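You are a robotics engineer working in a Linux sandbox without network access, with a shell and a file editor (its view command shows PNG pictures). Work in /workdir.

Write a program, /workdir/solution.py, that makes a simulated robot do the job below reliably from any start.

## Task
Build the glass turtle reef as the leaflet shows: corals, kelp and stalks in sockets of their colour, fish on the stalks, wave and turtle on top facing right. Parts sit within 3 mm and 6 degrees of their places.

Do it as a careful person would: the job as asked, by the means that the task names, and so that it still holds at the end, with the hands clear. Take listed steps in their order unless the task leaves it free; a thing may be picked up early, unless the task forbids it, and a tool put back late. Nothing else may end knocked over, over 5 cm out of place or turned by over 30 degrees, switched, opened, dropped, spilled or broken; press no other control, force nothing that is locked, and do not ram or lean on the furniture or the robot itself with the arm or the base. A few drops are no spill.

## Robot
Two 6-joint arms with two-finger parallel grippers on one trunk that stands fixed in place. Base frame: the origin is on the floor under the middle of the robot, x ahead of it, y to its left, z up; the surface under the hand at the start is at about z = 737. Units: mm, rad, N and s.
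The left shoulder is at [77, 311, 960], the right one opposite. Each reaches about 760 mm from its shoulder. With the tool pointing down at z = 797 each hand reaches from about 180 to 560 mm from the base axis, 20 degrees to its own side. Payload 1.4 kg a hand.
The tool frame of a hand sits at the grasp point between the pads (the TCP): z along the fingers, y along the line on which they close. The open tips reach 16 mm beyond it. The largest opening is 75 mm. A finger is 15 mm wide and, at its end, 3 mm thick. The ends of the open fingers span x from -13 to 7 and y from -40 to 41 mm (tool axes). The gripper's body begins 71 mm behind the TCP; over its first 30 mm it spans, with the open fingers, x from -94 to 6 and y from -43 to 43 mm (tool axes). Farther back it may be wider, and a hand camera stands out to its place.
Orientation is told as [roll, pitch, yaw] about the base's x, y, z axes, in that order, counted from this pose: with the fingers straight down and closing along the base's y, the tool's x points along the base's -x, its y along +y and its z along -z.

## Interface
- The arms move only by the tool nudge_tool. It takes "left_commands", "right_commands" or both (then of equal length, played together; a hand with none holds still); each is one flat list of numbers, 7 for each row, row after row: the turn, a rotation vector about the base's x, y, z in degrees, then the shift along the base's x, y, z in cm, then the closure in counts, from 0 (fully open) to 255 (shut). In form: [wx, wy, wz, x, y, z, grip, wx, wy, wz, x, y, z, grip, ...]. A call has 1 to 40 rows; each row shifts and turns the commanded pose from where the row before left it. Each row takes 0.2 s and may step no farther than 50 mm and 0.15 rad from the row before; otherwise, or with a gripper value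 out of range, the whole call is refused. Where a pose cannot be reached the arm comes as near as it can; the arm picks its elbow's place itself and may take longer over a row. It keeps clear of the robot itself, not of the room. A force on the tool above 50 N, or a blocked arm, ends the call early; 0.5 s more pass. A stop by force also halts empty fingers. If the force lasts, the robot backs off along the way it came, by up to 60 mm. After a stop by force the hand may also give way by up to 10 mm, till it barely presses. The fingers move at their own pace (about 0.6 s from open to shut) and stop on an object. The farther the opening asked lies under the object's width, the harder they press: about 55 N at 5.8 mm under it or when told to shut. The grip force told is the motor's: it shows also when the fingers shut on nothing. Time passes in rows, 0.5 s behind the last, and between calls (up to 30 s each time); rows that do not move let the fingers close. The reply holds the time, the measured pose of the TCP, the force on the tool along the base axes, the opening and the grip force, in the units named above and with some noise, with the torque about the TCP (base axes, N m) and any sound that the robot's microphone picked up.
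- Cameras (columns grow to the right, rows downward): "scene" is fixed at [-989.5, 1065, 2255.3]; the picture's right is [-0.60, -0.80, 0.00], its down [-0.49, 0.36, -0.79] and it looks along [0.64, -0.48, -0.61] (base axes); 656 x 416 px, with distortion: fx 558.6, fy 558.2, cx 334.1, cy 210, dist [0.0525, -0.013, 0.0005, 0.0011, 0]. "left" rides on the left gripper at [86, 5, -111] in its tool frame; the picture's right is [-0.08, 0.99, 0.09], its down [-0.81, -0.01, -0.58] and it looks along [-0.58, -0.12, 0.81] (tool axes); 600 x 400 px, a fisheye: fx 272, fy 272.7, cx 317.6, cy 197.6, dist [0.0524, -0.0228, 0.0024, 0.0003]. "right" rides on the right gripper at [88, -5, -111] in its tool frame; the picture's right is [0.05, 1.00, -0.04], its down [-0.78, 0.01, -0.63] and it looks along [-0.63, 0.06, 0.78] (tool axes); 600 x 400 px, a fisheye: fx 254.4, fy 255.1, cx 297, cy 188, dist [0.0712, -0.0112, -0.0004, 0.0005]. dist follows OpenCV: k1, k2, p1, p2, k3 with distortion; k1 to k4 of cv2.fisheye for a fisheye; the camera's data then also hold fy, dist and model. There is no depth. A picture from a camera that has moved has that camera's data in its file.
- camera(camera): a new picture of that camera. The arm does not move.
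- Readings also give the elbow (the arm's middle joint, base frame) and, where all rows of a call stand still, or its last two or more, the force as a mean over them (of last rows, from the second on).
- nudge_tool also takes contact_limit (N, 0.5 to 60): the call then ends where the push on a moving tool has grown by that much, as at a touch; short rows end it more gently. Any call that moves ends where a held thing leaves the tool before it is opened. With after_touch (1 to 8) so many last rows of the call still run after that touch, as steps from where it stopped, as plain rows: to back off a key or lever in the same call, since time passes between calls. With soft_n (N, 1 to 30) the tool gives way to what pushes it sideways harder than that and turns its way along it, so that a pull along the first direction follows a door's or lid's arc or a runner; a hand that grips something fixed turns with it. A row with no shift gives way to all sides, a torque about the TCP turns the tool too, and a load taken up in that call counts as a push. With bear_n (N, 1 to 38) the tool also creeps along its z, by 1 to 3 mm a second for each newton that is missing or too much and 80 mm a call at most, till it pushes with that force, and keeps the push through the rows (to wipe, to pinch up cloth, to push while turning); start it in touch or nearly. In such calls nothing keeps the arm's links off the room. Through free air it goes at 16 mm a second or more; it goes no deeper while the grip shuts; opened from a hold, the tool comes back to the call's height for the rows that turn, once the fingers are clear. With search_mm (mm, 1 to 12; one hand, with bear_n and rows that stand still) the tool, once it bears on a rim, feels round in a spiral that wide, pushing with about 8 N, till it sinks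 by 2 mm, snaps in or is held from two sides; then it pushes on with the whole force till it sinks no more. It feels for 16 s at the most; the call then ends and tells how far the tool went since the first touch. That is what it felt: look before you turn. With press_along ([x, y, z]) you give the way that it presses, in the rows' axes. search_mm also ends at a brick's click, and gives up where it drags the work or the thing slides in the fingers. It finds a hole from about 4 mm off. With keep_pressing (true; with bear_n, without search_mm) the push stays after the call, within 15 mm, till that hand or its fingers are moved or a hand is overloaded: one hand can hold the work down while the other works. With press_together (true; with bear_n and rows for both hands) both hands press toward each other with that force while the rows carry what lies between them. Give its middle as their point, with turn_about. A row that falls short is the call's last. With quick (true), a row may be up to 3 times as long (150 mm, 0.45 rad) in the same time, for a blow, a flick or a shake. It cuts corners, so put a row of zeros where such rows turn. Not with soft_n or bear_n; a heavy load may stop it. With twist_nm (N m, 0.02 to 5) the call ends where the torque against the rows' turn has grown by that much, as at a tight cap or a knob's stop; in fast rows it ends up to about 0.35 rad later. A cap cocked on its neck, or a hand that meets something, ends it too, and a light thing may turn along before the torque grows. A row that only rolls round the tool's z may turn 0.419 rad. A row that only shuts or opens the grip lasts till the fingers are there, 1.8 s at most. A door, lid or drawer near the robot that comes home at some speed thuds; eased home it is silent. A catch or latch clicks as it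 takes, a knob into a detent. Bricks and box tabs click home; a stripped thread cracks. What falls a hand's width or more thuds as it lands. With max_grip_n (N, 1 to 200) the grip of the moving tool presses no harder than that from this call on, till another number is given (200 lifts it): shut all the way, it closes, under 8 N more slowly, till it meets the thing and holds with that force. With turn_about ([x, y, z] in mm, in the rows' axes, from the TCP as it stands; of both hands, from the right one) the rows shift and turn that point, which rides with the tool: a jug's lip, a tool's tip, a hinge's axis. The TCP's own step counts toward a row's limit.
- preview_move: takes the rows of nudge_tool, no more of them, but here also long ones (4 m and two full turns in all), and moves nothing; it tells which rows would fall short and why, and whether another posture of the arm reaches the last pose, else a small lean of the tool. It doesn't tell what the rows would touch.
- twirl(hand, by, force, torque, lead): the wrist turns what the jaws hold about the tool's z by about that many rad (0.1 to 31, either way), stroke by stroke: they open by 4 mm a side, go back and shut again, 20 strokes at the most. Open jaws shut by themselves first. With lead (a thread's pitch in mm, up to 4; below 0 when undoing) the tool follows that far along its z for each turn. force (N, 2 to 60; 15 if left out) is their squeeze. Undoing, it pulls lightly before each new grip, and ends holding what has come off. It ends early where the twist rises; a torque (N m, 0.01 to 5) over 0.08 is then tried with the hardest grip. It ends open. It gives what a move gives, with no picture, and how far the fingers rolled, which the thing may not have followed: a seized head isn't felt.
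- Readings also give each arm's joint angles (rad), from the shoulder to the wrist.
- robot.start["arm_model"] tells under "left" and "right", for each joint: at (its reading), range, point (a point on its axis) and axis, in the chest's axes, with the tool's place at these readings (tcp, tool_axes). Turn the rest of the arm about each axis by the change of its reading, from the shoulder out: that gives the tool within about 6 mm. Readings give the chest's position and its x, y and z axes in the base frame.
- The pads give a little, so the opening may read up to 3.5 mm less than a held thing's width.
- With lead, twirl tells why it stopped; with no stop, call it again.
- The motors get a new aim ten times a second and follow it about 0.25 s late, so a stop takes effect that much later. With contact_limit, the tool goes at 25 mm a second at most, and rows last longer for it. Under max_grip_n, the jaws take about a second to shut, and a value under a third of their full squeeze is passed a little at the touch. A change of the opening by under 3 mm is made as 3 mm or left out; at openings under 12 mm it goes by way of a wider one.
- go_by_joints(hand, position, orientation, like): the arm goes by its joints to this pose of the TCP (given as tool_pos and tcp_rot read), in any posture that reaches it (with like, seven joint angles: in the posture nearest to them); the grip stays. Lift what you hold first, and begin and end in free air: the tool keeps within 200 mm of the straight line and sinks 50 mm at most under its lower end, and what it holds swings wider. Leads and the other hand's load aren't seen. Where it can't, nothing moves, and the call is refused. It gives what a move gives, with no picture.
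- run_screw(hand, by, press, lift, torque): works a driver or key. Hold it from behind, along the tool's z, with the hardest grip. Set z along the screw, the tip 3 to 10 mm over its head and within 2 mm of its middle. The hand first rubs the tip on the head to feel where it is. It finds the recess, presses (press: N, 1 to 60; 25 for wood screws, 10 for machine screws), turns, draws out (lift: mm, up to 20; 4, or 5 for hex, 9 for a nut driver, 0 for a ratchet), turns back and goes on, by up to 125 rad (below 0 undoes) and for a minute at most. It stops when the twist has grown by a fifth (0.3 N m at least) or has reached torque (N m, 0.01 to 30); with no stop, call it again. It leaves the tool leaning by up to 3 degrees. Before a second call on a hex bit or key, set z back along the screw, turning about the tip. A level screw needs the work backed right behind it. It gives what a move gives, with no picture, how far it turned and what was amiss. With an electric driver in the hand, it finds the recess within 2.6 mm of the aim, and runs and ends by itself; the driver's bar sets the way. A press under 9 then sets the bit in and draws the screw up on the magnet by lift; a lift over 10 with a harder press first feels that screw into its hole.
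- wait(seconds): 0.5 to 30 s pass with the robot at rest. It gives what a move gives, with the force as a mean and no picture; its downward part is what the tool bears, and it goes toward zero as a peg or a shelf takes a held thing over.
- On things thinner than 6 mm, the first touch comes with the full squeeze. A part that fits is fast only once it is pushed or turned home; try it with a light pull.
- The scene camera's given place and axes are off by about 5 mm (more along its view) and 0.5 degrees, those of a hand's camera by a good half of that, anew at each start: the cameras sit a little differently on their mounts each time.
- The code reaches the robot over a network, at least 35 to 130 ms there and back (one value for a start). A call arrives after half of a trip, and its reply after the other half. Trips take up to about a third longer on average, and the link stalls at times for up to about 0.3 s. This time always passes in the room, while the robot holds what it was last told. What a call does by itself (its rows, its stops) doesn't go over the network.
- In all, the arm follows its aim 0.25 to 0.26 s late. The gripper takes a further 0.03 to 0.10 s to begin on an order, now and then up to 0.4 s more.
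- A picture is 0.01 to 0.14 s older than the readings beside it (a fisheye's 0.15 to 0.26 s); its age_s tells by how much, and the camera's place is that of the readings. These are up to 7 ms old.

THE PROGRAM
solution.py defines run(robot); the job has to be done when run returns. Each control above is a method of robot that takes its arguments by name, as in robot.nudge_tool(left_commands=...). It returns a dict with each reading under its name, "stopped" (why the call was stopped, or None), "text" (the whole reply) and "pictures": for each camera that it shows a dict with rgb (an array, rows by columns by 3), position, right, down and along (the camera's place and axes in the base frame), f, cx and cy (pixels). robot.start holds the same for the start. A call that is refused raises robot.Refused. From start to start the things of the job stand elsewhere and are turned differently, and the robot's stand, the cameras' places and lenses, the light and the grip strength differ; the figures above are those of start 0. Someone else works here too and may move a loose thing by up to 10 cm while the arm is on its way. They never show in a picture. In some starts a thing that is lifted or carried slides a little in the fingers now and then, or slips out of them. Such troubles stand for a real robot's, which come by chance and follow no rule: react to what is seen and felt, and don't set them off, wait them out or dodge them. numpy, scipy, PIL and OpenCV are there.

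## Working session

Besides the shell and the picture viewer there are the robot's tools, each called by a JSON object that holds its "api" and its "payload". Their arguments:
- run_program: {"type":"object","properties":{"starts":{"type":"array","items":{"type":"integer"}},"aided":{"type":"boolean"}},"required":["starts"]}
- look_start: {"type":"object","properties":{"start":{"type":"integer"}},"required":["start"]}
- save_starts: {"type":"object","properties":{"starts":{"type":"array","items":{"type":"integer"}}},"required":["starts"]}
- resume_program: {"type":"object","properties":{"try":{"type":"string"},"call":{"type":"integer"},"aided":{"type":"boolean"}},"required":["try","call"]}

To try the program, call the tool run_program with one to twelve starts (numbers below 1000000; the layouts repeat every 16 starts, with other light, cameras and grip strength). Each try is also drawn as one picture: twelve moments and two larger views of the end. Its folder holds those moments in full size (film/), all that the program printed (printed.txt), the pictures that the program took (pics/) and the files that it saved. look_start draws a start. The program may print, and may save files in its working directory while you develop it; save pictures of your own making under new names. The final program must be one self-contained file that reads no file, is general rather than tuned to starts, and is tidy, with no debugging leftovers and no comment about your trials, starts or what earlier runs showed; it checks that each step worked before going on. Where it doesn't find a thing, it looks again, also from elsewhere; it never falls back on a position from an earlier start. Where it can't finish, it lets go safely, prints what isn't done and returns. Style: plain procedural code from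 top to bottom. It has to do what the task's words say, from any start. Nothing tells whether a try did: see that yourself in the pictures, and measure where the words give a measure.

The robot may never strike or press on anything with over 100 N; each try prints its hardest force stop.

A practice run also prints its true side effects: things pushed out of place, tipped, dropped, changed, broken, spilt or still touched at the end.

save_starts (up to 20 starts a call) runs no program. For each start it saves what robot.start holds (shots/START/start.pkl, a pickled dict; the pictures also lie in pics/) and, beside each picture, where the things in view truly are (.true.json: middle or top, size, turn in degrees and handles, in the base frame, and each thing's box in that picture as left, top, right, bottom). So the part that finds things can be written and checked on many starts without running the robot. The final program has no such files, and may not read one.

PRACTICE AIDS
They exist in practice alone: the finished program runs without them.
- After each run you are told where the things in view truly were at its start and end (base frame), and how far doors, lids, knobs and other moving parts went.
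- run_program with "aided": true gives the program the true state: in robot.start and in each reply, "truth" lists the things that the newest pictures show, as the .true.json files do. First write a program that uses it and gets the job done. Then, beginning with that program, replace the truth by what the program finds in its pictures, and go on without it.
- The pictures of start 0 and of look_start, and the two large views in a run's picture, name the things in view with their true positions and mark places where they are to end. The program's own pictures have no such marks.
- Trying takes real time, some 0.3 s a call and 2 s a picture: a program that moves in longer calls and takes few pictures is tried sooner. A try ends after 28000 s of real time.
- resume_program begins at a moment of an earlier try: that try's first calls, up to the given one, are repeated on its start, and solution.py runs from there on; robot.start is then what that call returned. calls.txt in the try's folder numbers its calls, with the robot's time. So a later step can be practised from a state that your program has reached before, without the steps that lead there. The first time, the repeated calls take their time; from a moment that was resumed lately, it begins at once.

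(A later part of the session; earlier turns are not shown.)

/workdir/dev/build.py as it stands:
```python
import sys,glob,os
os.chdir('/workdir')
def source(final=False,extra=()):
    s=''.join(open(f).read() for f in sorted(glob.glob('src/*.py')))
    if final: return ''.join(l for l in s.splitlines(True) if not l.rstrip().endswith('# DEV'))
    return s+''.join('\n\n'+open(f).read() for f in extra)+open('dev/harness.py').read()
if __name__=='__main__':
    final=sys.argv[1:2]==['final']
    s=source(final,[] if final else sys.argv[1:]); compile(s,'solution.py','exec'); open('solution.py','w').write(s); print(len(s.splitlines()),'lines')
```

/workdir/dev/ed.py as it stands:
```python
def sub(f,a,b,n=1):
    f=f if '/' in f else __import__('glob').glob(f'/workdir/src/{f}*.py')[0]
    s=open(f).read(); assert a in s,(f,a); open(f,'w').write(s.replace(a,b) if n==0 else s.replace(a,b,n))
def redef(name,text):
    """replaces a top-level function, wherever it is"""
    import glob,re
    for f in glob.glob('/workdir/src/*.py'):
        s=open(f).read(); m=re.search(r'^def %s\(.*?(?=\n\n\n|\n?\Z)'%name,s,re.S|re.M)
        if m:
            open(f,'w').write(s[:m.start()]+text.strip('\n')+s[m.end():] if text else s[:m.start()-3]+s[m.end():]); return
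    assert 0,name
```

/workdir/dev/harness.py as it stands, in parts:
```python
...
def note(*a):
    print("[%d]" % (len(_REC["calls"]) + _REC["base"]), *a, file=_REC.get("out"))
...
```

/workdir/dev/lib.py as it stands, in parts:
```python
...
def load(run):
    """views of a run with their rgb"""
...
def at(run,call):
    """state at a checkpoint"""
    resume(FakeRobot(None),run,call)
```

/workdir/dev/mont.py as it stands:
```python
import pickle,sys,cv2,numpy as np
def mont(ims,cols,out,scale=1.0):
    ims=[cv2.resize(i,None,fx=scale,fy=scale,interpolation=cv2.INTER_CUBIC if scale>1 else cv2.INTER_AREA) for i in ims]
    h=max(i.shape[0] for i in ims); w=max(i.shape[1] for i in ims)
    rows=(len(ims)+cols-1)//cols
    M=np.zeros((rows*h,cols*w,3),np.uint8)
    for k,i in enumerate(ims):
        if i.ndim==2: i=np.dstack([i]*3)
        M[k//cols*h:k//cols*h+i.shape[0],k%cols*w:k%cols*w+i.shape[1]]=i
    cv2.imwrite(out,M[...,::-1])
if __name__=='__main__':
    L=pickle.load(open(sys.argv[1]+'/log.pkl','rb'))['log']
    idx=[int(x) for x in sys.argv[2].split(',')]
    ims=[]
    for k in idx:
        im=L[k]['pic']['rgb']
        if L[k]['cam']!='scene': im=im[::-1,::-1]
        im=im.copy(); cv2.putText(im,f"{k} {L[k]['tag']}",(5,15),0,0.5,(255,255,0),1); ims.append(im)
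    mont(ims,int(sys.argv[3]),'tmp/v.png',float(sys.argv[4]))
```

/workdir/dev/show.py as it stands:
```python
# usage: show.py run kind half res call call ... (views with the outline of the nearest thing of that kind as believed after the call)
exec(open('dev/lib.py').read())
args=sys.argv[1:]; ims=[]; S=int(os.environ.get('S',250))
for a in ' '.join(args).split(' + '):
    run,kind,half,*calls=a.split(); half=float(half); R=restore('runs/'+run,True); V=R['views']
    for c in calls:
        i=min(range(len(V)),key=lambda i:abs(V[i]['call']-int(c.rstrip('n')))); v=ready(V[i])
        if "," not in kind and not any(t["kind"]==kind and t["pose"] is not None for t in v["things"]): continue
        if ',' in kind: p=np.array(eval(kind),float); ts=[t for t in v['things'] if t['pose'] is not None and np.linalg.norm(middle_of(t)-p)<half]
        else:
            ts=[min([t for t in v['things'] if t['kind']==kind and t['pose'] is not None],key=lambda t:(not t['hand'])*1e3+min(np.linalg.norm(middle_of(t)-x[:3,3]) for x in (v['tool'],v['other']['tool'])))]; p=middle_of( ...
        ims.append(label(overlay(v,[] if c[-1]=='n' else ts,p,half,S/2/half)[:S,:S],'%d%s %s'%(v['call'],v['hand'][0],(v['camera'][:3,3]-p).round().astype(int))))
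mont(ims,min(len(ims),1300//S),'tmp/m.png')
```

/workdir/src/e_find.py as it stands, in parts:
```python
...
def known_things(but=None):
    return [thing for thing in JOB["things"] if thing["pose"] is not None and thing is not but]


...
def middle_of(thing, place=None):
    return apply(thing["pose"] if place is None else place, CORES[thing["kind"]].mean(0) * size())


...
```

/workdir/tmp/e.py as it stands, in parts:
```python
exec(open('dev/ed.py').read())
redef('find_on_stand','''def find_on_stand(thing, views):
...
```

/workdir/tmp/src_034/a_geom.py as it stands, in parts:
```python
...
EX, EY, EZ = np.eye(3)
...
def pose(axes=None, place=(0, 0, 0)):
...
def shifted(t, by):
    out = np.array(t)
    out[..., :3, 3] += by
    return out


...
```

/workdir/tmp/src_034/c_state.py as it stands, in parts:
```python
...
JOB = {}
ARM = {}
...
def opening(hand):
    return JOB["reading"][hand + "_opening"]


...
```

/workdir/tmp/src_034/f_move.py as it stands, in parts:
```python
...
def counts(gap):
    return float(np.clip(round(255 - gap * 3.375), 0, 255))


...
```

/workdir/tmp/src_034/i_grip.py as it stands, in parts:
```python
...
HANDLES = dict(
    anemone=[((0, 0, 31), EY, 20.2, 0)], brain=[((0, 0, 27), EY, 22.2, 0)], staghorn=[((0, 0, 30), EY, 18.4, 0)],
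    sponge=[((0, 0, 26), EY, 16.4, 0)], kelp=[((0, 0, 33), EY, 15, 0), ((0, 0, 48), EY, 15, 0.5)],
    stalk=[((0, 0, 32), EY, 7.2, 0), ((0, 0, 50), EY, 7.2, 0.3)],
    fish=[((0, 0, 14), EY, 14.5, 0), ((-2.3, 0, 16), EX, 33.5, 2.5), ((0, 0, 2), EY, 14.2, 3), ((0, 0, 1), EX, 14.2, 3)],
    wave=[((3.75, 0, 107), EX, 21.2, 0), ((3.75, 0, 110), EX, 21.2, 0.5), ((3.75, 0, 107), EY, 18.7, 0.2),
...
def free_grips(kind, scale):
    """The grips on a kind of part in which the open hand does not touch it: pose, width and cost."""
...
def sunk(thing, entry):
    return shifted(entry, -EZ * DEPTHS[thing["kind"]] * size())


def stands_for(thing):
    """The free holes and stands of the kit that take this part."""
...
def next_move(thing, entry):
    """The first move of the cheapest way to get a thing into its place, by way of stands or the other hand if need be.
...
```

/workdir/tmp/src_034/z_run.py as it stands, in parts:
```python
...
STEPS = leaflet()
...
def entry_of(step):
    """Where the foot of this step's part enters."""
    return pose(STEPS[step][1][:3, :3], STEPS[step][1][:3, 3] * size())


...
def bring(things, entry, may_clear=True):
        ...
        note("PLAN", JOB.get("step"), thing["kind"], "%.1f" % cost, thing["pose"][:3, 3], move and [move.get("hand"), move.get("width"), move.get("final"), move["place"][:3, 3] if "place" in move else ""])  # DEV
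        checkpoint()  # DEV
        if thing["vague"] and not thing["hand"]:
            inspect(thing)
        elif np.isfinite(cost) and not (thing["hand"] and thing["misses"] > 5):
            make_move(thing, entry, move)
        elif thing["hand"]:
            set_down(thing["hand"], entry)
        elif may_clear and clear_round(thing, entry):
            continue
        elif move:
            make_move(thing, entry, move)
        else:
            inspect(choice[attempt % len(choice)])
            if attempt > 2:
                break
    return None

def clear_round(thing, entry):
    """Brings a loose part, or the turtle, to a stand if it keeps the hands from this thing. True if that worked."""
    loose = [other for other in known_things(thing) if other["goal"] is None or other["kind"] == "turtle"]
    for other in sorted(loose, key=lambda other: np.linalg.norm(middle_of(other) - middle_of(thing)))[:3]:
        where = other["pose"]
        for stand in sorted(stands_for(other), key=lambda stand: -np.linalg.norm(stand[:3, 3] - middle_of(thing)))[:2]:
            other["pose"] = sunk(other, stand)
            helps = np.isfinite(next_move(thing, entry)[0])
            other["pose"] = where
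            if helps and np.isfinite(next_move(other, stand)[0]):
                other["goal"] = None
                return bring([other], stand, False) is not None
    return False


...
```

```bash
cd /workdir && export OMP_NUM_THREADS=1 && cat > dev/t_198.py <<'E'
exec(open('dev/lib.py').read())
import time
at('034_start198',628)
th=[t for t in JOB['things'] if t['kind']=='brain' and t['goal'] is None][0]
wave=JOB['things'][18]
print([ (o['kind'],round(np.linalg.norm(middle_of(o)-middle_of(th)))) for o in sorted(known_things(th),key=lambda o:np.linalg.norm(middle_of(o)-middle_of(th)))[:4]])
for extra in ([],[((0,0,16),EY,16.8,4)],[((0,0,6),EY,7.6,4)]):
  HANDLES['brain']=HANDLES['brain'][:1]+extra; free_grips.cache_clear()
  for s in stands_for(wave)+[pose(None,(0,-400,20))]:
    w=wave['pose']; wave['pose']=sunk(wave,s)
    c,m=next_move(th,entry_of(3)); print(c,m and m['hand']); wave['pose']=w
E
python3 dev/t_198.py
```

```text
[('fish', 57), ('wave', 65), ('fish', 108), ('sponge', 121)]
inf right
inf right
5.23730018997935 left
inf right
inf right
5.23730018997935 left
inf right
inf right
5.23730018997935 left
```

```bash
cd /workdir && cat src/a_geom.py src/d_see.py src/f_move.py
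```

```text
from functools import lru_cache
from itertools import islice

import cv2
import numpy as np
from scipy import ndimage
from scipy.linalg import block_diag
from scipy.optimize import linear_sum_assignment
from scipy.spatial import ConvexHull, cKDTree
from scipy.spatial.transform import Rotation

# ---------------------------------------------------------------- poses (4 x 4, mm)

HANDS = ("left", "right")
DOWN = np.diag([-1.0, 1.0, -1.0])
EX, EY, EZ = np.eye(3)


def unit(v):
    return v / (np.linalg.norm(v, axis=-1, keepdims=True) + 1e-12)


def turn(vector):
    vector = np.array(vector, float)
    return cv2.Rodrigues(vector)[0] if vector.ndim == 1 else Rotation.from_rotvec(vector).as_matrix()


def turn_vector(matrix):
    return Rotation.from_matrix(matrix).as_rotvec()


def pose(axes=None, place=(0, 0, 0)):
    axes = np.eye(3) if axes is None else np.asarray(axes)
    place = np.asarray(place, float)
    out = np.zeros(np.broadcast_shapes(axes.shape[:-2], place.shape[:-1]) + (4, 4))
    out[..., :3, :3] = axes
    out[..., :3, 3] = place
    out[..., 3, 3] = 1
    return out


def inverse(t):
    return np.linalg.inv(t)


def apply(t, points):
    """The points as seen from outside a pose, or from outside each of many poses."""
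    turned = np.asarray(points, t.dtype) @ np.swapaxes(t[..., :3, :3], -1, -2)
    return turned + (t[:3, 3] if t.ndim == 2 else t[..., None, :3, 3])


def shifted(t, by):
    out = np.array(t)
    out[..., :3, 3] += by
    return out


def nudged(t, step):
    """The pose turned about its own origin by step[:3] and shifted by step[3:], both in outer axes."""
    return pose(turn(step[..., :3]) @ t[..., :3, :3], t[..., :3, 3] + step[..., 3:6])


def swung(pivot, vector):
    """The turn about a point."""
    return pose(turn(vector), pivot) @ pose(None, -pivot)


def difference(a, b):
    """The step that nudges b into a."""
    return np.r_[turn_vector(a[:3, :3] @ b[:3, :3].T), a[:3, 3] - b[:3, 3]]


def wrap(angle):
    return (angle + np.pi) % (2 * np.pi) - np.pi


def tool_axes(yaw, lean):
    """Fingers that close on a level line and lean from straight down toward the heading yaw."""
    yaw, lean = np.broadcast_arrays(np.asarray(yaw, float), np.asarray(lean, float))
    y = np.stack([-np.sin(yaw), np.cos(yaw), 0 * yaw], -1)
    z = np.stack([np.cos(yaw) * np.sin(lean), np.sin(yaw) * np.sin(lean), -np.cos(lean)], -1)
    return np.stack([np.cross(y, z), y, z], -1)


# ---------------------------------------------------------------- the arms

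ARM_FOOT = {"left": np.array([60.0, 300.0, 960.0]), "right": np.array([60.0, -300.0, 960.0])}
LINKS = np.array([[0, 0, 0], [20, 0, 0], [0, 0, 264], [-60, 0, 245], [0, 0, 74], [0, 0, 0], [44, 0, 166.3]], float)
AXES = np.array([EZ, EY, EY, EY, -EX, EZ])
JOINT_LOW = np.array([-2.0, -1.45, 0.55, -1.47, -1.45, -1.98])
JOINT_HIGH = np.array([2.0, 1.98, 2.8, 1.47, 1.45, 1.98])


def arm_chain(hand, q):
    """The poses of the six links and of the tool."""
    links = [pose(None, ARM_FOOT[hand])]
    for j in range(6):
        links.append(links[-1] @ pose(turn(AXES[j] * q[..., j, None]), LINKS[j]))
    return links[1:] + [links[-1] @ pose(None, LINKS[6])]


def arm_joints(hand, t):
    """Joint angles for tool poses, and how far (rad) they stay inside their ranges; below 0 is out of reach."""
    x, z = t[..., :3, 0], t[..., :3, 2]
    wrist = t[..., :3, 3] - LINKS[6, 0] * x - LINKS[6, 2] * z - ARM_FOOT[hand]
    q1 = np.arctan2(wrist[..., 1], wrist[..., 0])
    out = np.stack([np.cos(q1), np.sin(q1), 0 * q1], -1)
    side = np.cross(EZ, out)
    slope = np.arctan2((z * out).sum(-1), z[..., 2]) % (2 * np.pi)
    q5 = np.arcsin(np.clip((z * side).sum(-1), -1, 1))
    ahead = np.hypot(wrist[..., 0], wrist[..., 1]) - LINKS[1, 0] - LINKS[4, 2] * np.sin(slope)
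    up = wrist[..., 2] - LINKS[4, 2] * np.cos(slope)
    upper, fore = LINKS[2, 2], np.linalg.norm(LINKS[3])
    cosine = (ahead ** 2 + up ** 2 - upper ** 2 - fore ** 2) / (2 * upper * fore)
    bend = np.arccos(np.clip(cosine, -1, 1))
    q2 = np.arctan2(ahead, up) - np.arctan2(fore * np.sin(bend), upper + fore * np.cos(bend))
    q3 = bend - np.arctan2(LINKS[3, 0], LINKS[3, 2])
    x0 = out * np.cos(slope)[..., None] - EZ * np.sin(slope)[..., None]
    q6 = np.arctan2((np.cross(x0, x) * z).sum(-1), (x0 * x).sum(-1))
    q = np.stack([q1, q2, q3, slope - q2 - q3, q5, q6], -1)
    room = np.minimum(q - JOINT_LOW, JOINT_HIGH - q).min(-1) - np.maximum(cosine - 1, 0)
    return q, room


# ---------------------------------------------------------------- cameras


def camera_pose(picture):
    axes = np.column_stack([picture["right"], picture["down"], picture["along"]])
    return pose(Rotation.from_matrix(axes).as_matrix(), picture["position"])


def project(lens, points):
    """Pixels of points given in the camera's axes."""
    k = lens["dist"]
    x, y, z = points[..., 0], points[..., 1], points[..., 2]
    if lens["model"] == "fisheye":
        r = np.hypot(x, y) + 1e-9
        angle = np.minimum(np.arctan2(r, z), 1.7)
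        a2 = angle * angle
        gain = angle * (1 + a2 * (k[0] + a2 * (k[1] + a2 * (k[2] + a2 * k[3])))) / r
        u, v = x * gain, y * gain
    else:
        x, y = x / np.maximum(z, 1), y / np.maximum(z, 1)
        r2 = np.minimum(x * x + y * y, 1.5)
        gain = 1 + r2 * (k[0] + r2 * (k[1] + r2 * k[4]))
        u = x * gain + 2 * k[2] * x * y + k[3] * (r2 + 2 * x * x)
        v = y * gain + k[2] * (r2 + 2 * y * y) + 2 * k[3] * x * y
    return np.stack([lens["f"] * u + lens["cx"], lens["fy"] * v + lens["cy"]], -1)


def rays(lens, pixels):
    """Unit directions, in the camera's axes, through pixels of a fisheye."""
    k = lens["dist"]
    pixels = np.asarray(pixels, float)
    u, v = (pixels[..., 0] - lens["cx"]) / lens["f"], (pixels[..., 1] - lens["cy"]) / lens["fy"]
    r = np.hypot(u, v) + 1e-9
    angle = r
    for _ in range(8):
        a2 = angle * angle
        angle = r / (1 + a2 * (k[0] + a2 * (k[1] + a2 * (k[2] + a2 * k[3]))))
    return np.stack([u / r * np.sin(angle), v / r * np.sin(angle), np.cos(angle)], -1)


def sample(image, pixels):
    """The image between its pixels; 0 outside."""
    flat = np.asarray(pixels, np.float32).reshape(-1, 2)
    count = len(flat)
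    grid = np.zeros((count // 512 + 1, 512, 2), np.float32)
    grid.reshape(-1, 2)[:count] = flat
    values = cv2.remap(image, grid, None, cv2.INTER_LINEAR)
    return values.reshape((-1,) + image.shape[2:])[:count].reshape(np.shape(pixels)[:-1] + image.shape[2:])


# ---------------------------------------------------------------- pictures

OPPONENT = np.array([[1, -1, 0], [0.5, 0.5, -1], [0.2, 0.2, 0.2]], np.float32).T
FINGER_EDGE = np.array([(7, 19.0, -45), (7, 6.5, -15.5), (7, 1.4, 13), (7, -0.5, 13),
                        (-4, -0.5, 13), (-18, -0.2, -1), (-38, 1.1, -21)])
FINGER_HULLS = [[(7, -0.5, 14.3), (7, 3, 14.3), (-8, -0.5, 14.3), (-8, 3, 14.3), (8, -1, -16), (8, 7, -16), (-36, -1, -16)],
                [(8, 7, -15), (8, -1, -15), (-36, -1, -16), (8, 21, -45), (8, 27, -62), (-95, -1, -46),
                 (8, -1, -75), (8, 27, -75), (-95, -1, -75)]]
WRIST_HULLS = [box_corners((-80, -36, -150), (-8, 36, -80)), box_corners((-80, -36, -250), (-8, 36, -150)),
               box_corners((-10, -20, -130), (102, 20, -94))]
PLATFORM = box_corners((-300, -445, 0), (153, 445, 858))
PLATFORM_LIP = np.array([153.0, 0.0, 798.0])
MAST = box_corners((-120, -65, 0), (35, 65, 1600))


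def tone(rgb):
    return np.log(np.asarray(rgb, np.float32) + 12) @ OPPONENT


def paint(mask, lens, hulls, value=1):
    """Fills in convex bodies that are given in the camera's axes."""
    for hull in hulls:
        if (hull[:, 2] > 0.1 * np.linalg.norm(hull, axis=1)).all():
            cv2.fillConvexPoly(mask, cv2.convexHull((project(lens, hull) * 8).round().astype(np.int32)), value, shift=3)
    return mask


def hand_hulls(gap):
    fingers = [(np.array(hull) + EY * gap / 2) * (1, side, 1) for hull in FINGER_HULLS for side in (-1, 1)]
    return fingers + [box_corners((-95, y, -90), (9, y + 24, -47)) for y in (-48, -24, 0, 24)]


def open_sight(hand, lens):
    """The pixels of a hand's camera that its own gripper and the lens's rim leave free."""
    rows, columns = np.indices(lens["rgb"].shape[:2])
    hidden = (np.hypot(columns - lens["cx"], rows - lens["cy"]) > 1.1 * lens["f"]).astype(np.uint8)
    seat = inverse(camera_seat(hand))
    hulls = hand_hulls(opening(hand)) + WRIST_HULLS[:1]
    return 1 - cv2.dilate(paint(hidden, lens, [apply(seat, hull) for hull in hulls]), np.ones((3, 3)))


def past_platform(view, edge=PLATFORM[-1]):
    """The pixels that look past an edge of the robot's own platform."""
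    camera = inverse(board_from_base()) @ view["camera"]
    normal = np.cross(edge - camera[:3, 3], EY) @ camera[:3, :3]
    return (ARM[view["hand"]]["rays"] @ unit(normal) > 0.03) | (camera[2, 3] < edge[2])


def peak(values, index):
    """Where between its neighbours each row's value at index peaks."""
    index = np.clip(index, 1, values.shape[1] - 2)
    a, b, c = (values[np.arange(len(index)), index + k] for k in (-1, 0, 1))
    return index + np.clip(0.5 * (a - c) / np.minimum(a - 2 * b + c, -1e-6), -1, 1)


def find_board_edges(view, camera, free, reach):
    """For the model's edge points that show: the point, the pixel where its edge is seen, and the edge's normal."""
    points, outward, back = EDGES[:, :3] * size(), EDGES[:, 3:6], inverse(camera)
    pixels = project(view, apply(back, points))
    along = unit(project(view, apply(back, points + np.cross(EZ, outward))) - pixels)
    normal = along[:, ::-1] * (1, -1)
    spread = ((project(view, apply(back, points + outward)) - pixels) * normal).sum(1)
    normal *= np.sign(spread)[:, None]
    steps = np.arange(-reach - 2, reach + 2.01, 0.5)
    grid = pixels[:, None] + normal[:, None] * steps[:, None]
    profile = sum(sample(view["image"], grid + along[:, None] * k) for k in (-1, 0, 1)) / 3
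    visible = sample(free, grid) > 0.99
    wanted = tone(EDGES[:, 6:9]) - tone(EDGES[:, 9:12])
    change = tone(profile[:, :-8]) - tone(profile[:, 8:])
    match = (change * unit(wanted)[:, None]).sum(2)
    good = (match > EDGES[:, 12:13] * np.linalg.norm(change, axis=2)) & visible[:, :-8] & visible[:, 8:]
    good &= match > 0.25 * np.linalg.norm(wanted, axis=1)[:, None]
    slope = np.linalg.norm(profile[:, 2:-6] - profile[:, 6:-2], axis=2)
    good &= slope >= ndimage.maximum_filter1d(slope, 3, axis=1, mode="constant", cval=1e9)
    score = good * slope * np.exp(-0.5 * (steps[4:-4] / reach) ** 2)
    offset = steps[4] + 0.5 * peak(slope, score.argmax(1))
    expected = visible[:, len(steps) // 2] & (abs(spread) > 0.3)
    found = expected & (score.max(1) > 8)
    return points[found], (pixels + normal * offset[:, None])[found], normal[found], expected.sum()


def edge_misses(view, camera, points, pixels, normals):
    """How many pixels each point lies off its edge, and how that changes as the point shifts."""
    local = apply(inverse(camera), points + np.r_[np.zeros((1, 3)), 0.01 * np.eye(3)][:, None])
    miss = ((project(view, local) - pixels) * normals).sum(-1)
    return miss[0], (miss[1:] - miss[0]).T / 0.01


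def fit_camera(view, camera, guess, doubt, free, reaches):
    """Lays the board's edges on the picture. Gives the pose, how firmly they hold it, and how many fit of how many."""
    hold = np.linalg.inv(doubt)
    for reach in reaches:
        points, pixels, normals, expected = find_board_edges(view, camera, free, reach)
        for _ in range(4):
            miss, slope = edge_misses(view, camera, points, pixels, normals)
            slopes = -np.c_[np.cross(points - camera[:3, 3], slope), slope]
            weight = 1 / (1 + (miss / (0.3 * reach)) ** 2) ** 2 / (0.2 * reach) ** 2
            firmness = slopes.T @ (slopes * weight[:, None])
            pull = slopes.T @ (weight * miss) + hold @ difference(camera, guess)
            camera = nudged(camera, -np.linalg.solve(firmness + hold, pull))
    return camera, firmness, (abs(miss) < 0.7).sum(), expected


def search_camera(view, guess, doubt, free):
    """Finds the board from a rough guess: ever narrower draws of poses, scored by the colours they expect."""
    flat = np.array([(x, y, 0) for x in range(-185, 100, 28) for y in range(-280, 290, 28)], float)
    on_rack = (abs(flat[:, 0]) < RACKS[0][1]) & (abs(flat[:, 1]) > RACKS[0][2])
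    on_base = np.linalg.norm((flat[:, :2] - MOUND_SLOT[:2]) / BASE_RADII, axis=1) < 1
    flat[:, 2] = RACK_TOP * (on_rack | on_base)
    names = np.where(on_rack, "wood", np.where(on_base, "sand", "mat"))
    edges = EDGES[::3]
    wanted = tone(np.r_[[COLOURS[name] for name in names], edges[:, 6:9], edges[:, 9:12]]) * (1, 1, 1.5)
    random, middle, scatter = np.random.default_rng(0), np.zeros(6), doubt
    for count, blur in ((9000, 9), (2500, 7), (1200, 5), (800, 4), (600, 3), (600, 2), (600, 1.5), (600, 1.5)):
        apart = edges[:, 3:6] * np.where(edges[:, 12:13] > 0.5, 2.5, 2 * blur)
        points = np.r_[flat, edges[:, :3] - apart, edges[:, :3] + apart] * size()
        image = tone(cv2.GaussianBlur(view["image"], (0, 0), blur)) * np.float32((1, 1, 1.5))
        steps = random.multivariate_normal(middle, scatter, count, method="cholesky")
        scores = []
        for part in np.array_split(steps, count // 300):
            axes = Rotation.from_rotvec(part[:, :3]).as_matrix() @ guess[:3, :3]
            pixels = project(view, ((points - guess[:3, 3] - part[:, None, 3:]) @ axes).astype(np.float32))
            shown = sample(free, pixels)[..., None]
            total = shown.sum(1, keepdims=True) + 1e-3
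            a, b = ((c - (c * shown).sum(1, keepdims=True) / total) * shown for c in (sample(image, pixels), wanted))
            alike = (a * b).sum((1, 2)) / np.sqrt((a * a).sum((1, 2)) * (b * b).sum((1, 2)) + 1e-6)
            scores.append(alike * np.minimum(total.ravel() / (0.4 * len(points)), 1))
        best = steps[np.argsort(-np.concatenate(scores))[:30]]
        middle = best[:10].mean(0)
        scatter = 1.3 * np.cov(best.T) + 0.03 * scatter
    return nudged(guess, middle)


def look(hand):
    """Takes a picture and works out from the board in it where the camera, and so the tool, truly is."""
    view = dict(JOB["robot"].camera(camera=hand)["pictures"][hand], hand=hand, gap=opening(hand), size=size())
    view["image"] = view["rgb"].astype(np.float32)
    view["sight"] = open_sight(hand, view)
    q = arm_joints(hand, camera_pose(view) @ inverse(ARM[hand]["seat"]))[0] + ARM[hand]["slack"]
    foretold = true_pose(hand, q)
    guess = foretold @ camera_seat(hand)
    sighting = dict(hand=hand, q=q, camera=guess, size=size())
    slopes, loose = sighting_slopes(sighting), wobble(hand, q)
    doubt = slopes @ JOB["doubt"] @ slopes.T + 2 * loose
    view.update(camera=guess, other=dict(tool=tool_now(other_hand(hand)), gap=opening(other_hand(hand))))
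    view["sight"] *= past_platform(view)
    free = free_sight(view)
    unsure = np.trace(doubt[:3, :3]) > 0.02 ** 2 or np.trace(doubt[3:, 3:]) > 6 ** 2
    for searching in (True,) if unsure else (False, True):
        wide = doubt if unsure or not searching else 16 * doubt
        first = search_camera(view, guess, wide, free) if searching else guess
        camera, firmness, fitting, expected = fit_camera(view, first, guess, wide, free,
                                                         (12, 8, 5, 3, 2) if searching else (6, 3, 2))
        view["located"] = fitting > max(0.35 * expected, 100 if unsure else 25)
        if view["located"] or expected < 60:
            break
    view["camera"] = camera if view["located"] else nudged(foretold, local_error(hand, foretold)) @ camera_seat(hand)
    view["tool"] = view["camera"] @ inverse(camera_seat(hand))
    note("look", hand, "%d/%d" % (fitting, expected), "S" * searching, difference(view["tool"], foretold) * [57, 57, 57, 1, 1, 1], "" if view["located"] else "NOT LOCATED")  # DEV
    if view["located"]:
        noise = np.linalg.inv(firmness + 0.01 * np.linalg.inv(doubt))
        JOB["sightings"].append(dict(sighting, camera=camera, weight=np.linalg.inv(loose + noise)))
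        refit()
        ARM[hand]["last"] = (view["tool"], difference(camera @ inverse(camera_seat(hand)), true_pose(hand, q)))
    follow_load(hand)
    balance(view)
    keep_view(view)  # DEV
    return view


def seat_camera(hand, views):
    """Finds from the fingers' outlines where the camera sits on the hand."""
    pairs = zip(FINGER_EDGE, FINGER_EDGE[1:], (10, 10, 0, 2, 8, 6))
    edge = np.array([np.r_[a + (b - a) * t, unit(b - a)] for a, b, n in pairs for t in np.linspace(0, 1, n + 2)[1:-1]])
    seat, bloom = camera_seat(hand), 0.4
    for reach in (9, 4, 3):
        misses, slopes = [], []
        for view in views:
            for side in (-1, 1):
                points = (edge[:, :3] + EY * view["gap"] / 2) * (1, side, 1)
                pixels = project(view, apply(inverse(seat), points))
                ahead = project(view, apply(inverse(seat), points + 0.1 * side * edge[:, 3:] * (1, side, 1)))
                normals = unit(ahead - pixels)[:, ::-1] * (-1, 1)
                steps = np.arange(-reach - 1, reach + 1.01, 0.5)
                profile = sample(view["rgb"].astype(np.float32).mean(2), pixels[:, None] + normals[:, None] * steps[:, None])
                rise = profile[:, 4:] - profile[:, :-4]
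                seen = pixels + normals * (steps[2] + 0.5 * peak(rise, rise.argmax(1)))[:, None]
                miss, slope = edge_misses(view, seat, points, seen, normals)
                clear = (rise.max(1) > 22) & (profile[:, 0] < 0.6 * profile[:, -1])
                misses.append(miss[clear])
                slopes.append(-np.c_[slope, np.ones(len(slope))][clear])
        miss, slopes, step = np.concatenate(misses) - bloom, np.vstack(slopes), np.zeros(4)
        for _ in range(6):
            weight = 1 / (1 + ((miss + slopes @ step) / (0.2 * reach)) ** 2)
            step = -np.linalg.solve(slopes.T @ (slopes * weight[:, None]) + np.diag([0.2, 0.2, 0.2, 5]),
                                    slopes.T @ (weight * miss))
        seat, bloom = shifted(seat, step[:3]), bloom + step[3]
    note("seat", hand, seat[:3, 3] - ARM[hand]["seat"][:3, 3], "kin", JOB["fit"][SLOT[hand]][15:18], "bloom %.2f" % bloom, len(miss), "%.2f" % np.median(abs(miss)))  # DEV
    if (abs(miss) < 0.7).sum() > 60:
        JOB["usual"][SLOT[hand]][15:18] = seat[:3, 3] - ARM[hand]["seat"][:3, 3]
        JOB["spread"][SLOT[hand]][15:18] = 0.3, 0.15, 0.4
        refit()


# ---------------------------------------------------------------- moving


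def counts(gap):
    return float(np.clip(round(255 - gap * 3.375), 0, 255))


def follow_load(hand):
    """Keeps the pose of what a hand holds up to date, and notices when it has slipped out."""
    thing = ARM[hand]["held"]
    if thing and opening(hand) < min(3.5, 0.5 * thing["width"]):
        note("DROPPED", thing["kind"], thing["pose"][:3, 3])  # DEV
        ARM[hand]["held"] = None
        lose(thing)
    elif thing:
        thing["pose"] = tool_now(hand) @ thing["seat"]


def rows_for(hand, path):
    rows = []
    for last, aim in zip([ARM[hand]["command"], *path], path):
        step = difference(aim, last)
        rows += [*np.degrees(step[:3]).round(4), *(step[3:] / 10).round(4), ARM[hand]["grip"]]
    return {hand + "_commands": [float(value) for value in rows]}


def in_reach(hand, path):
    """Asks the robot whether the arm can go through these poses without meeting itself or a joint's end."""
    thinned = path[::-(len(path) // 40 + 1)][::-1]
    text = JOB["robot"].preview_move(**rows_for(hand, thinned))["text"]
    "fall short" in text and note("PREVIEW", text)  # DEV
    return "fall short" not in text


def play(hand, path, rest=1, **options):
    """Runs through poses of the motors, one a row; True if the hand was not stopped on the way."""
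    arm = ARM[hand]
    path = list(path) or [arm["command"]]
    path += [path[-1]] * rest
    for first in range(0, len(path), 40):
        part, q = path[first:first + 40], arm_joints(hand, read_pose(hand))[0]
        JOB["reading"] = JOB["robot"].nudge_tool(**rows_for(hand, part), **options)
        arm["command"] = part[-1]
        arm["slack"] = np.clip(arm["slack"] + q - arm_joints(hand, read_pose(hand))[0], -PLAY, PLAY)
        lag = difference(arm["command"], read_pose(hand))
        note(" move", hand, len(part), "at", tool_now(hand)[:3, 3], "lag", lag[3:], "%.1f" % np.degrees(np.linalg.norm(lag[:3])), "F", JOB["reading"][hand + "_wrist_force"], "gap", opening(hand), JOB["reading"][hand + "_grasp_force"], JOB["reading"]["stopped"] or "", extra_text(JOB["reading"]))  # DEV
        for each in HANDS:
            follow_load(each)
        if JOB["reading"]["stopped"] or "out of reach" in JOB["reading"]["text"] or np.linalg.norm(lag[3:]) > 25:
            arm["command"] = read_pose(hand)
            return False
    return True


def motor_pose(hand, tool):
    """The pose to command so that the tool truly gets to this pose on the board."""
    q = motor_joints(hand, nudged(tool, -local_error(hand, tool)))[0]
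    link = arm_joints(hand, read_pose(hand))[0] + ARM[hand]["slack"]
    return arm_chain(hand, q - np.clip(ARM[hand]["slack"] + 3 * (link - q), -PLAY, PLAY))[-1]


def line(a, b, stride, twist=0.1):
    """Poses from a (left out) to b, at most stride mm and twist rad apart."""
    way = difference(b, a)
    count = int(max(1, np.ceil(np.linalg.norm(way[3:]) / stride), np.ceil(np.linalg.norm(way[:3]) / twist)))
    return [nudged(a, way * k / count) for k in range(1, count + 1)]


def glide(hand, tool, stride=10.0, rest=1, **options):
    """A straight move to a pose on the board."""
    return play(hand, line(ARM[hand]["command"], motor_pose(hand, tool), stride), rest, **options)


def settle(hand, tool, spot, within):
    """Leads the command on past the joints' friction, till the spot that rides with the tool is where it should be."""
    rider = apply(inverse(tool), spot)
    for k in range(5):
        miss = spot - apply(tool_now(hand), rider)
        step = board_from_base(hand)[:3, :3].T @ np.clip(0.8 * miss, -2.5, 2.5)
        if np.linalg.norm(miss * (1, 1, 0.7)) < within or k == 4 or not play(hand, [shifted(ARM[hand]["command"], step)]):
            return np.linalg.norm(miss)


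def grip(hand, gap, **options):
    ARM[hand]["grip"] = counts(gap)
    return play(hand, [], 2, **options)
```

```bash
cd /workdir && ls dev; grep -c DROPPED runs/0{20,25,27,34}_*/notes.txt | grep -v ':0'; grep DROPPED runs/0{20,25,27,34}_*/notes.txt; cat dev/x_drop.py; ls runs | sed 's/_.*//' | uniq -c | tail -16
```

```text
ba0.py
base0.py
base1.py
boards.json
build.py
cal1.py
ed.py
ev
evr
fing.py
fing2.py
fit0.py
fn
h_set.py
harness.py
kin0.py
kinfit.py
lib.py
model.json
mont.py
nt
ortho.py
res
sf_fish.py
sf_turtle.py
sf_wave.py
shapefit.py
show.py
st
surveys
t1.py
t2.py
t3.py
t4.py
t_198.py
t_body.py
t_cls.py
t_cls2.py
t_col.py
t_ev.py
t_exp.py
t_find.py
t_fish.py
t_fric.py
t_held.py
t_hue.py
t_hue2.py
t_ik.py
t_l4.py
t_out.py
t_pitch.py
t_plan.py
t_push.py
t_srch.py
t_under.py
t_up.py
t_view.py
t_wave.py
t_wfit.py
t_yel.py
takes
w_feat.py
w_set.py
w_shape.py
x_dith.py
x_feel.py
x_fish.py
x_fold.py
x_lim.py
x_push.py
x_scan.py
x_some.py
x_survey.py
x_tip.py
x_wave.py
runs/020_start55/notes.txt:3
runs/025_start170/notes.txt:1
runs/027_start173/notes.txt:1
runs/027_start174/notes.txt:1
runs/027_start181/notes.txt:1
runs/020_start55/notes.txt:[907] DROPPED wave [-207.02   70.16   15.95]
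runs/020_start55/notes.txt:[933] DROPPED wave [-108.08   37.86   33.33]
runs/020_start55/notes.txt:[1058] DROPPED wave [-32.01 118.61 187.11]
runs/025_start170/notes.txt:[899] DROPPED fish [49.51 11.67 22.49]
runs/027_start173/notes.txt:[1651] DROPPED wave [-171.15  116.12   32.38]
runs/027_start174/notes.txt:[1129] DROPPED turtle [-148.61  -72.49   38.8 ]
runs/027_start181/notes.txt:[761] DROPPED wave [-281.07   24.6    26.06]
      1 019
      8 020
     12 021
      8 022
      5 023
      3 024
     12 025
     12 026
     12 027
     12 028
      8 029
      1 030
      1 031
      1 032
      1 033
     11 034cat: dev/x_drop.py: No such file or directory
```

```bash
cd /workdir && dev/st runs/034_* ; tail -qn1 runs/034_*/notes.txt; tail -n 3 runs/034_start188/calls.txt | cut -c1-300
```

```text
034_start188 0anem@0:SSTrrrH5rH1 . . . . . . . 8spon@391:TrrrH1 9spon@429:TrH1 . . . . . 15fish@663:TrH1TH1THTHR 16fish@823:TH2R 17fish@899:TH1THTHTHR 18wave@1069:THH1 .  real 2963 s cpu 177 s
034_start189 0anem@0:(X)x4SSTrH1 . . . . 5stag@215:TrH1 . . 8spon@320:T(r)x4H1 . . . . . . . 16fish@626:TH1R . 18wave@747:STHHTrrrH1 .  real 2094 s cpu 162 s
034_start190 0anem@0:SSSTH1 . 2brai@94:TH1cr . . 5stag@207:TrH1 . . 8spon@312:T(r)x5H1 . . . 12stal@453:SrTH1 . 14kelp@535:TrH1 . . 17fish@650:TH1R 18wave@717:STHTHTH1 19turt@815:TrH1  real 2200 s cpu 173 s
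034_start191 0anem@0:ST(r)x4H1 . 2brai@99:TrH1 . 4stag@172:TrrH1 . 6stag@250:TrrH1 . 8spon@319:TrrH1 . . 11stal@424:TH2 12stal@468:cTH1 . . 15fish@584:TH1TH1THR . 17fish@761:TH1XR 18wave@833:STHHTH3H2 .  real 2516 s cpu 191 s
034_start192 0anem@0:SSSTH1 1anem@65:TrrH1 2brai@97:TrH1 3brai@134:TrH1 . . . . 8spon@306:T(r)x4H1 . . . . . 14kelp@540:TrH1 15fish@579:TH1TH1TH 16fish@685:TH1THR . 18wave@832:rrSTHTH1 .  real 2307 s cpu 173 s
034_start193 0anem@0:SSSTrH1 1anem@65:TrH1 2brai@94:TrrH5(r)x6H1 3brai@189:TH2 . . 6stag@307:TrrrH1 . . 9spon@407:TrrrH1 . . . . . 15fish@648:TrH2R 16fish@736:TH2 17fish@789:TH1X 18wave@831:STHTH1 19turt@901:TrrH1  real 2505 s cpu 190 s
034_start194 0anem@0:SSTrrH1 1anem@69:TrH1 2brai@106:TrrrH1 3brai@142:TrrH1 4stag@177:T(r)x8H1 5stag@209:TrrH1 . . 8spon@314:TrrH1 9spon@352:TrrHIrSSTH1 . 11stal@482:TrrH1 12stal@523:TH3 13kelp@589:THH2 14kelp@645:TrH1 15fish@679:TH1R . . 18wave@849:STXrrrH1 19turt@899:TrH1  real 2484 s cpu 225 s
034_start195 0anem@0:SSTrH1 1anem@67:T(r)x6H1 2brai@102:TrH2 . 4stag@178:TrrH1 . 6stag@252:TH3 . 8spon@341:T(r)x5H1 9spon@376:TrH1 . 11stal@446:TrH1 . . . . . . 18wave@729:STHTrH1 .  real 2232 s cpu 182 s
034_start196 0anem@0:SSSTrH1 . 2brai@100:rTH1 . 4stag@165:TrrH1 . 6stag@238:T(r)x6H1 . . . . . . 13kelp@496:TrrH1 . . 16fish@614:TrrrH1 17fish@660:IITISTH1R 18wave@791:STHTH1 19turt@859:TrH1  real 2198 s cpu 222 s
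034_start198 0anem@0:SSTH1 1anem@69:TrH1 2brai@104:ScTHH1 3brai@187:ccSSTH5HH5HHrHXSIrSI=FAIL 3brai@450:(IS)x4=FAIL 3brai@488:ISISIIS=FAIL 3brai@525:IISISIS=FAIL 3brai@564:(IS)x4=FAIL 3brai@600:ISIISIS=FAIL  real 1537 s cpu 189 s
034_start199 0anem@0:SSTH1 . . 3brai@128:TrH1 4stag@164:TrH1 . . 7spon@268:T(r)x6H1 8spon@304:TrH1 9spon@345:TrH1 . . 12stal@459:rTH1 . . 15fish@567:TH1R . . 18wave@718:(r)x16SrTrHrrH1 .  real 2173 s cpu 226 s
[1196] real 2963 s cpu 177 s
[882] real 2094 s cpu 162 s
[876] real 2200 s cpu 173 s
[1055] real 2516 s cpu 191 s
[966] real 2307 s cpu 173 s
[979] real 2505 s cpu 190 s
[959] real 2484 s cpu 225 s
[857] real 2232 s cpu 182 s
[923] real 2198 s cpu 222 s
[641] real 1537 s cpu 189 s
[845] real 2173 s cpu 226 s
1194 1892.9 s nudge_tool
1195 1893.1 s preview_move
1196 1900.0 s nudge_tool
```

```bash
cd /workdir && cat dev/st; dev/nt 034_start194 352 440 | grep -v 'look\|route' | cut -c1-200; echo; dev/nt 034_start196 660 740 | grep -v 'look\|route' | cut -c1-200
```

```text
#!/usr/bin/env python3
# one word per step: step@firstcall:events  (T take, t bad take, H held, h bad held, number taps, c failed confirm, S search, D dropped, X stopped, I inf plan, r no route)
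import sys,re
for d in sys.argv[1:]:
    out=[]; cur=''; c0=0; taps=0; kind=''
    for l in open(d+'/notes.txt'):
        m=re.match(r'\[(\d+)\] +(\w+) ?(.*)',l)
        if not m: 
            if 'Error' in l: out.append(l.strip()[:100])
            continue
        c,e,r=m.groups(); ch=''
        if e=='TAP': taps+=1; continue
        if e=='TAKE':
            g,w=map(float,re.search(r'gap (\S+) of (\S+)',r).groups()); ch='T' if abs(g-w)<3.5 else 't'
        elif e=='HELD': ch='H' if float(re.search(r'share (\S+)',r)[1])>=.25 else 'h'
        elif e=='CONFIRM': ch='' if float(re.search(r'share (\S+)',r)[1])>.25 else 'c'
        elif e=='search': ch='S' if float(re.search(r'share (\S+)',r)[1])>.25 else 's'
        elif e=='DROPPED': ch='D'
        elif e=='ROCK': ch='R'
        elif e=='PLAN': kind=r.split()[1][:4]; ch='I' if ' inf ' in r else ''
        elif e=='route' and ' inf ' in r: ch='r'
        elif e=='move' and re.search('[a-z]{4} [a-z]{2}',r.split('gap')[1]): ch='X'
        elif e=='real' or e=='CUT': out.append(cur+' '+e+' '+r)
        if (ch or e=='STEP') and taps: cur+=str(taps); taps=0
        cur+=ch
        if e=='STEP':
            cur=re.sub(r'(.{1,3}?)\1{3,}',lambda m:'(%s)x%d'%(m[1],len(m[0])//len(m[1])),cur)
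            out.append('.' if cur=='TH1' and 'True' in r else '%s%s@%s:%s%s'%(r.split()[0],kind,c0,cur,'' if 'True' in r else '=FAIL')); cur=''; c0=c
    print(d.split('/')[-1],' '.join(out))
[352] CONFIRM sponge 2 share 0.82 [0. 0. 0. 0. 0. 0.]
[352] STEP 8 True
[352] PLAN 9 sponge 0.1 [  64.91 -260.62    4.43] ['right', 16.235999999999997, None, '']
[357] CONFIRM sponge 1 share 0.88 [0. 0. 0. 0. 0. 0.]
[363] TAKE sponge right gap 16.7 of 16.2 lean 0 [-0.    0.   25.74]
[365] PLAN 9 sponge 0.0 [  63.79 -261.62   33.2 ] [None, None, True, array([-30.82, -75.95,   6.92])]
[372] held sponge 2 share 0.29 sd 1.8 [ 2.16  0.58  0.04 -0.73  2.11  2.16]
[375] HELD sponge 3 share 0.35 sd 1.0 [-14.12 -14.33   1.14   4.65  -2.08   3.29]
[375] FAILED sponge right
[375] PLAN 9 sponge inf [-25.66 -75.75  36.25] [None, None, True, array([-30.82, -75.95,   6.92])]
[399] peg sponge 0 -1.38
[399] search sponge [-183.84 -245.38   29.23] share 0.85 [-184.03 -246.45    1.3 ] up [-0.03  0.01  1.  ] x [-0.3   0.95 -0.02]
[399] PLAN 9 sponge 0.6 [-184.03 -246.45    1.3 ] ['right', 16.235999999999997, None, '']
[408] CONFIRM sponge 3 share 0.70 [ 1.85  0.4   2.28 -0.18  0.78  0.08]
[408] search sponge [-183.91 -246.54   25.35] share 0.71 [-184.31 -245.13    1.34] up [-0.01 -0.05  1.  ] x [0.97 0.26 0.03]
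[408] PLAN 9 sponge 0.6 [-184.21 -245.67    1.39] ['right', 16.235999999999997, None, '']
[414] CONFIRM sponge 1 share 0.78 [ 0.57  0.42 -0.01  0.09 -0.49  0.04]
[419] TAKE sponge right gap 16.4 of 16.2 lean 9 [ 0.   -0.   25.74]
[421] PLAN 9 sponge 0.6 [-184.26 -246.6    31.22] [None, None, True, array([-30.82, -75.95,   6.91])]
[427] HELD sponge 2 share 0.86 sd 0.8 [-1.05  1.11 -0.01 -0.74 -0.53 -1.42]
[437] TAP sponge 0 [ 0.1  -0.28  1.52] [ -0.11  -0.56 -13.37] [-1.6, -1.5, 8.4]

[660] CONFIRM fish 2 share 0.89 [-0.49  2.58 -0.15  0.03 -0.28 -0.03]
[660] STEP 16 True
[660] PLAN 17 fish inf [-114.42  184.87    8.23] ['left', 33.165, None, '']
[672] CONFIRM fish 3 share 0.80 [ 0.57 -2.63 -0.02  0.    0.36 -0.53]
[672] PLAN 17 fish inf [-114.42  185.23    7.69] ['left', 33.165, None, '']
[678] CONFIRM fish 1 share 0.90 [-1.44  0.47  0.97  0.02  0.05  0.24]
[684] TAKE fish left gap 33.0 of 33.2 lean 15 [-2.3  -2.15 15.88]
[686] PLAN 17 fish inf [-113.03  184.89   36.25] [None, None, True, array([ -3.11, -92.36,  58.25])]
[706] home fish 0.00 [-134.62  247.22    7.31]
[706] home fish 0.00 [-134.62  176.99    7.31]
[706] home fish 0.00 [-134.62 -187.46    7.31]
[706] home fish 0.11 [ -3.19 -92.11  58.26]
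[706] search fish [-191.04 -209.64    8.96] share 0.84 [-192.83 -197.12    8.34] up [ 0.14 -0.99 -0.  ] x [-0.99 -0.14 -0.03]
[706] PLAN 17 fish 3.3 [-192.83 -197.12    8.34] ['right', 33.165, None, '']
[715] CONFIRM fish 3 share 0.79 [-0.56  1.42  0.35 -0.72 -0.16 -0.43]
[715] PLAN 17 fish 3.5 [-193.55 -197.28    7.91] ['right', 33.165, None, '']
[720] CONFIRM fish 1 share 0.71 [ 0.83  0.1  -0.4   0.04  0.14 -0.24]
[726] TAKE fish right gap 33.0 of 33.2 lean 30 [-2.29 -2.21 15.85]
[728] PLAN 17 fish 0.0 [-191.95 -194.14   36.57] [None, None, True, array([ -3.11, -92.36,  58.25])]
[735] HELD fish 2 share 0.85 sd 0.3 [-0.36 -1.56  0.43  0.66 -0.35 -1.18]
[735] CONFIRM stalk 2 share 0.97 [ 0.43 -0.27  1.48  0.11 -0.01 -0.16]
```

```bash
cd /workdir && export OMP_NUM_THREADS=1 && cat runs/0{27,34}_*/notes.txt | grep -i '] held' | awk '{k=$3; s[k]=s[k]" "$6} END{for(k in s) print k, s[k]}' | python3 -c "
import sys,numpy as np
for l in sys.stdin:
    k,*v=l.split(); v=np.sort(np.array(v,float)); print(k,len(v),v[:8],np.median(v))
"; S=300 python3 dev/show.py 034_start194 sponge 40 369 372 375
```

```text
kelp 47 [0.67 0.75 0.75 0.76 0.77 0.78 0.78 0.79] 0.89
turtle 21 [0.54 0.56 0.57 0.6  0.62 0.64 0.65 0.65] 0.68
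fish 147 [0.4  0.4  0.48 0.53 0.53 0.56 0.57 0.6 ] 0.79
stalk 71 [0.62 0.78 0.82 0.84 0.85 0.86 0.86 0.87] 0.93
sponge 94 [0.29 0.35 0.35 0.51 0.54 0.56 0.57 0.6 ] 0.825
staghorn 82 [0.57 0.63 0.66 0.67 0.68 0.74 0.76 0.77] 0.89
anemone 52 [0.7  0.76 0.83 0.84 0.84 0.84 0.85 0.86] 0.89
brain 73 [0.18 0.23 0.24 0.25 0.25 0.25 0.26 0.31] 0.73
wave 100 [0.34 0.39 0.43 0.44 0.44 0.45 0.45 0.46] 0.62
```

View /workdir/tmp/m.png

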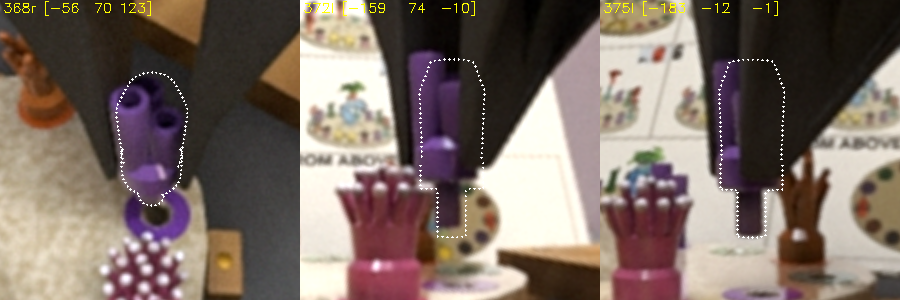

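```bash
cd /workdir && python3 - <<'E'
exec(open('dev/ed.py').read())
sub('z_','elif may_clear and clear_round(thing, entry):','elif may_clear and clear_round(thing, entry, move is None):')
sub('z_','def clear_round(thing, entry):','def clear_round(thing, entry, hemmed_in):')
sub('z_','''            helps = np.isfinite(next_move(thing, entry)[0])
            other["pose"] = where
            if helps and np.isfinite''','''            cost, move = next_move(thing, entry)
            other["pose"] = where
            if (np.isfinite(cost) or hemmed_in and move) and np.isfinite''')
E
cat > dev/x_drop.py <<'E'
_LIMIT=5400
import pickle as _pk
_play, _build_in, _begin, _take = play, build_in, begin, take
_X = dict(drop=None, move=False)
def begin(robot):
    _begin(robot)
    plain = _pk.load(open("/workdir/runs/034_start198/rec.pkl", "rb"))["start"]
    same = abs(plain["pictures"]["left"]["f"] - robot.start["pictures"]["left"]["f"]) < 1e-3
    r = np.random.default_rng(int(robot.start["pictures"]["left"]["f"] * 100))
    _X.update(r=r, drops=[] if same else [*r.choice(15, 2, replace=False), *r.choice([15, 16, 17, 18, 19, 19], 1)], moves=[] if same else [r.integers(3, 15), 18][:r.integers(1, 3)])
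    note("XPLAN", _X["drops"], _X["moves"])
def build_in(step):
    _X["drop"] = _X["r"].uniform(0, 0.9) ** 2 if step in _X["drops"] else None
    _X["drops"] = [s for s in _X["drops"] if s != step]
    if step in _X["moves"]:
        _X["moves"].remove(step)
        t = [t for t in JOB["things"] if t["kind"] == STEPS[step][0] and t["goal"] is None and t["pose"] is not None][0]
        if step == 18: t["pose"] = shifted(t["pose"], EY * 60 * _X["r"].choice([-1, 1]))
        else: t["pose"] = sunk(t, min(stands_for(dict(t, kind=t["kind"])), key=lambda s: np.linalg.norm((s - t["pose"])[:2, 3])))
        t["vague"] = False
        note("XMOVE", t["kind"], t["pose"][:3, 3])
    return _build_in(step)
def play(hand, path, rest=1, **options):
    t = ARM[hand]["held"]
    if t and _X["drop"] is not None and rest == 3 and len(path) > 3:
        k = int(_X["drop"] * len(path)); _X["drop"] = None
        _play(hand, path[:k + 1], 0)
        note("XDROP", t["kind"], t["pose"][:3, 3])
        ARM[hand]["grip"] = counts(max(opening(hand) + 10, 24)); _play(hand, [], 3)
        ARM[hand]["grip"] = counts(0); _play(hand, [], 3)
        return False
    return _play(hand, path, rest, **options)
E
python3 dev/build.py dev/x_drop.py
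```

```text
2263 lines
```

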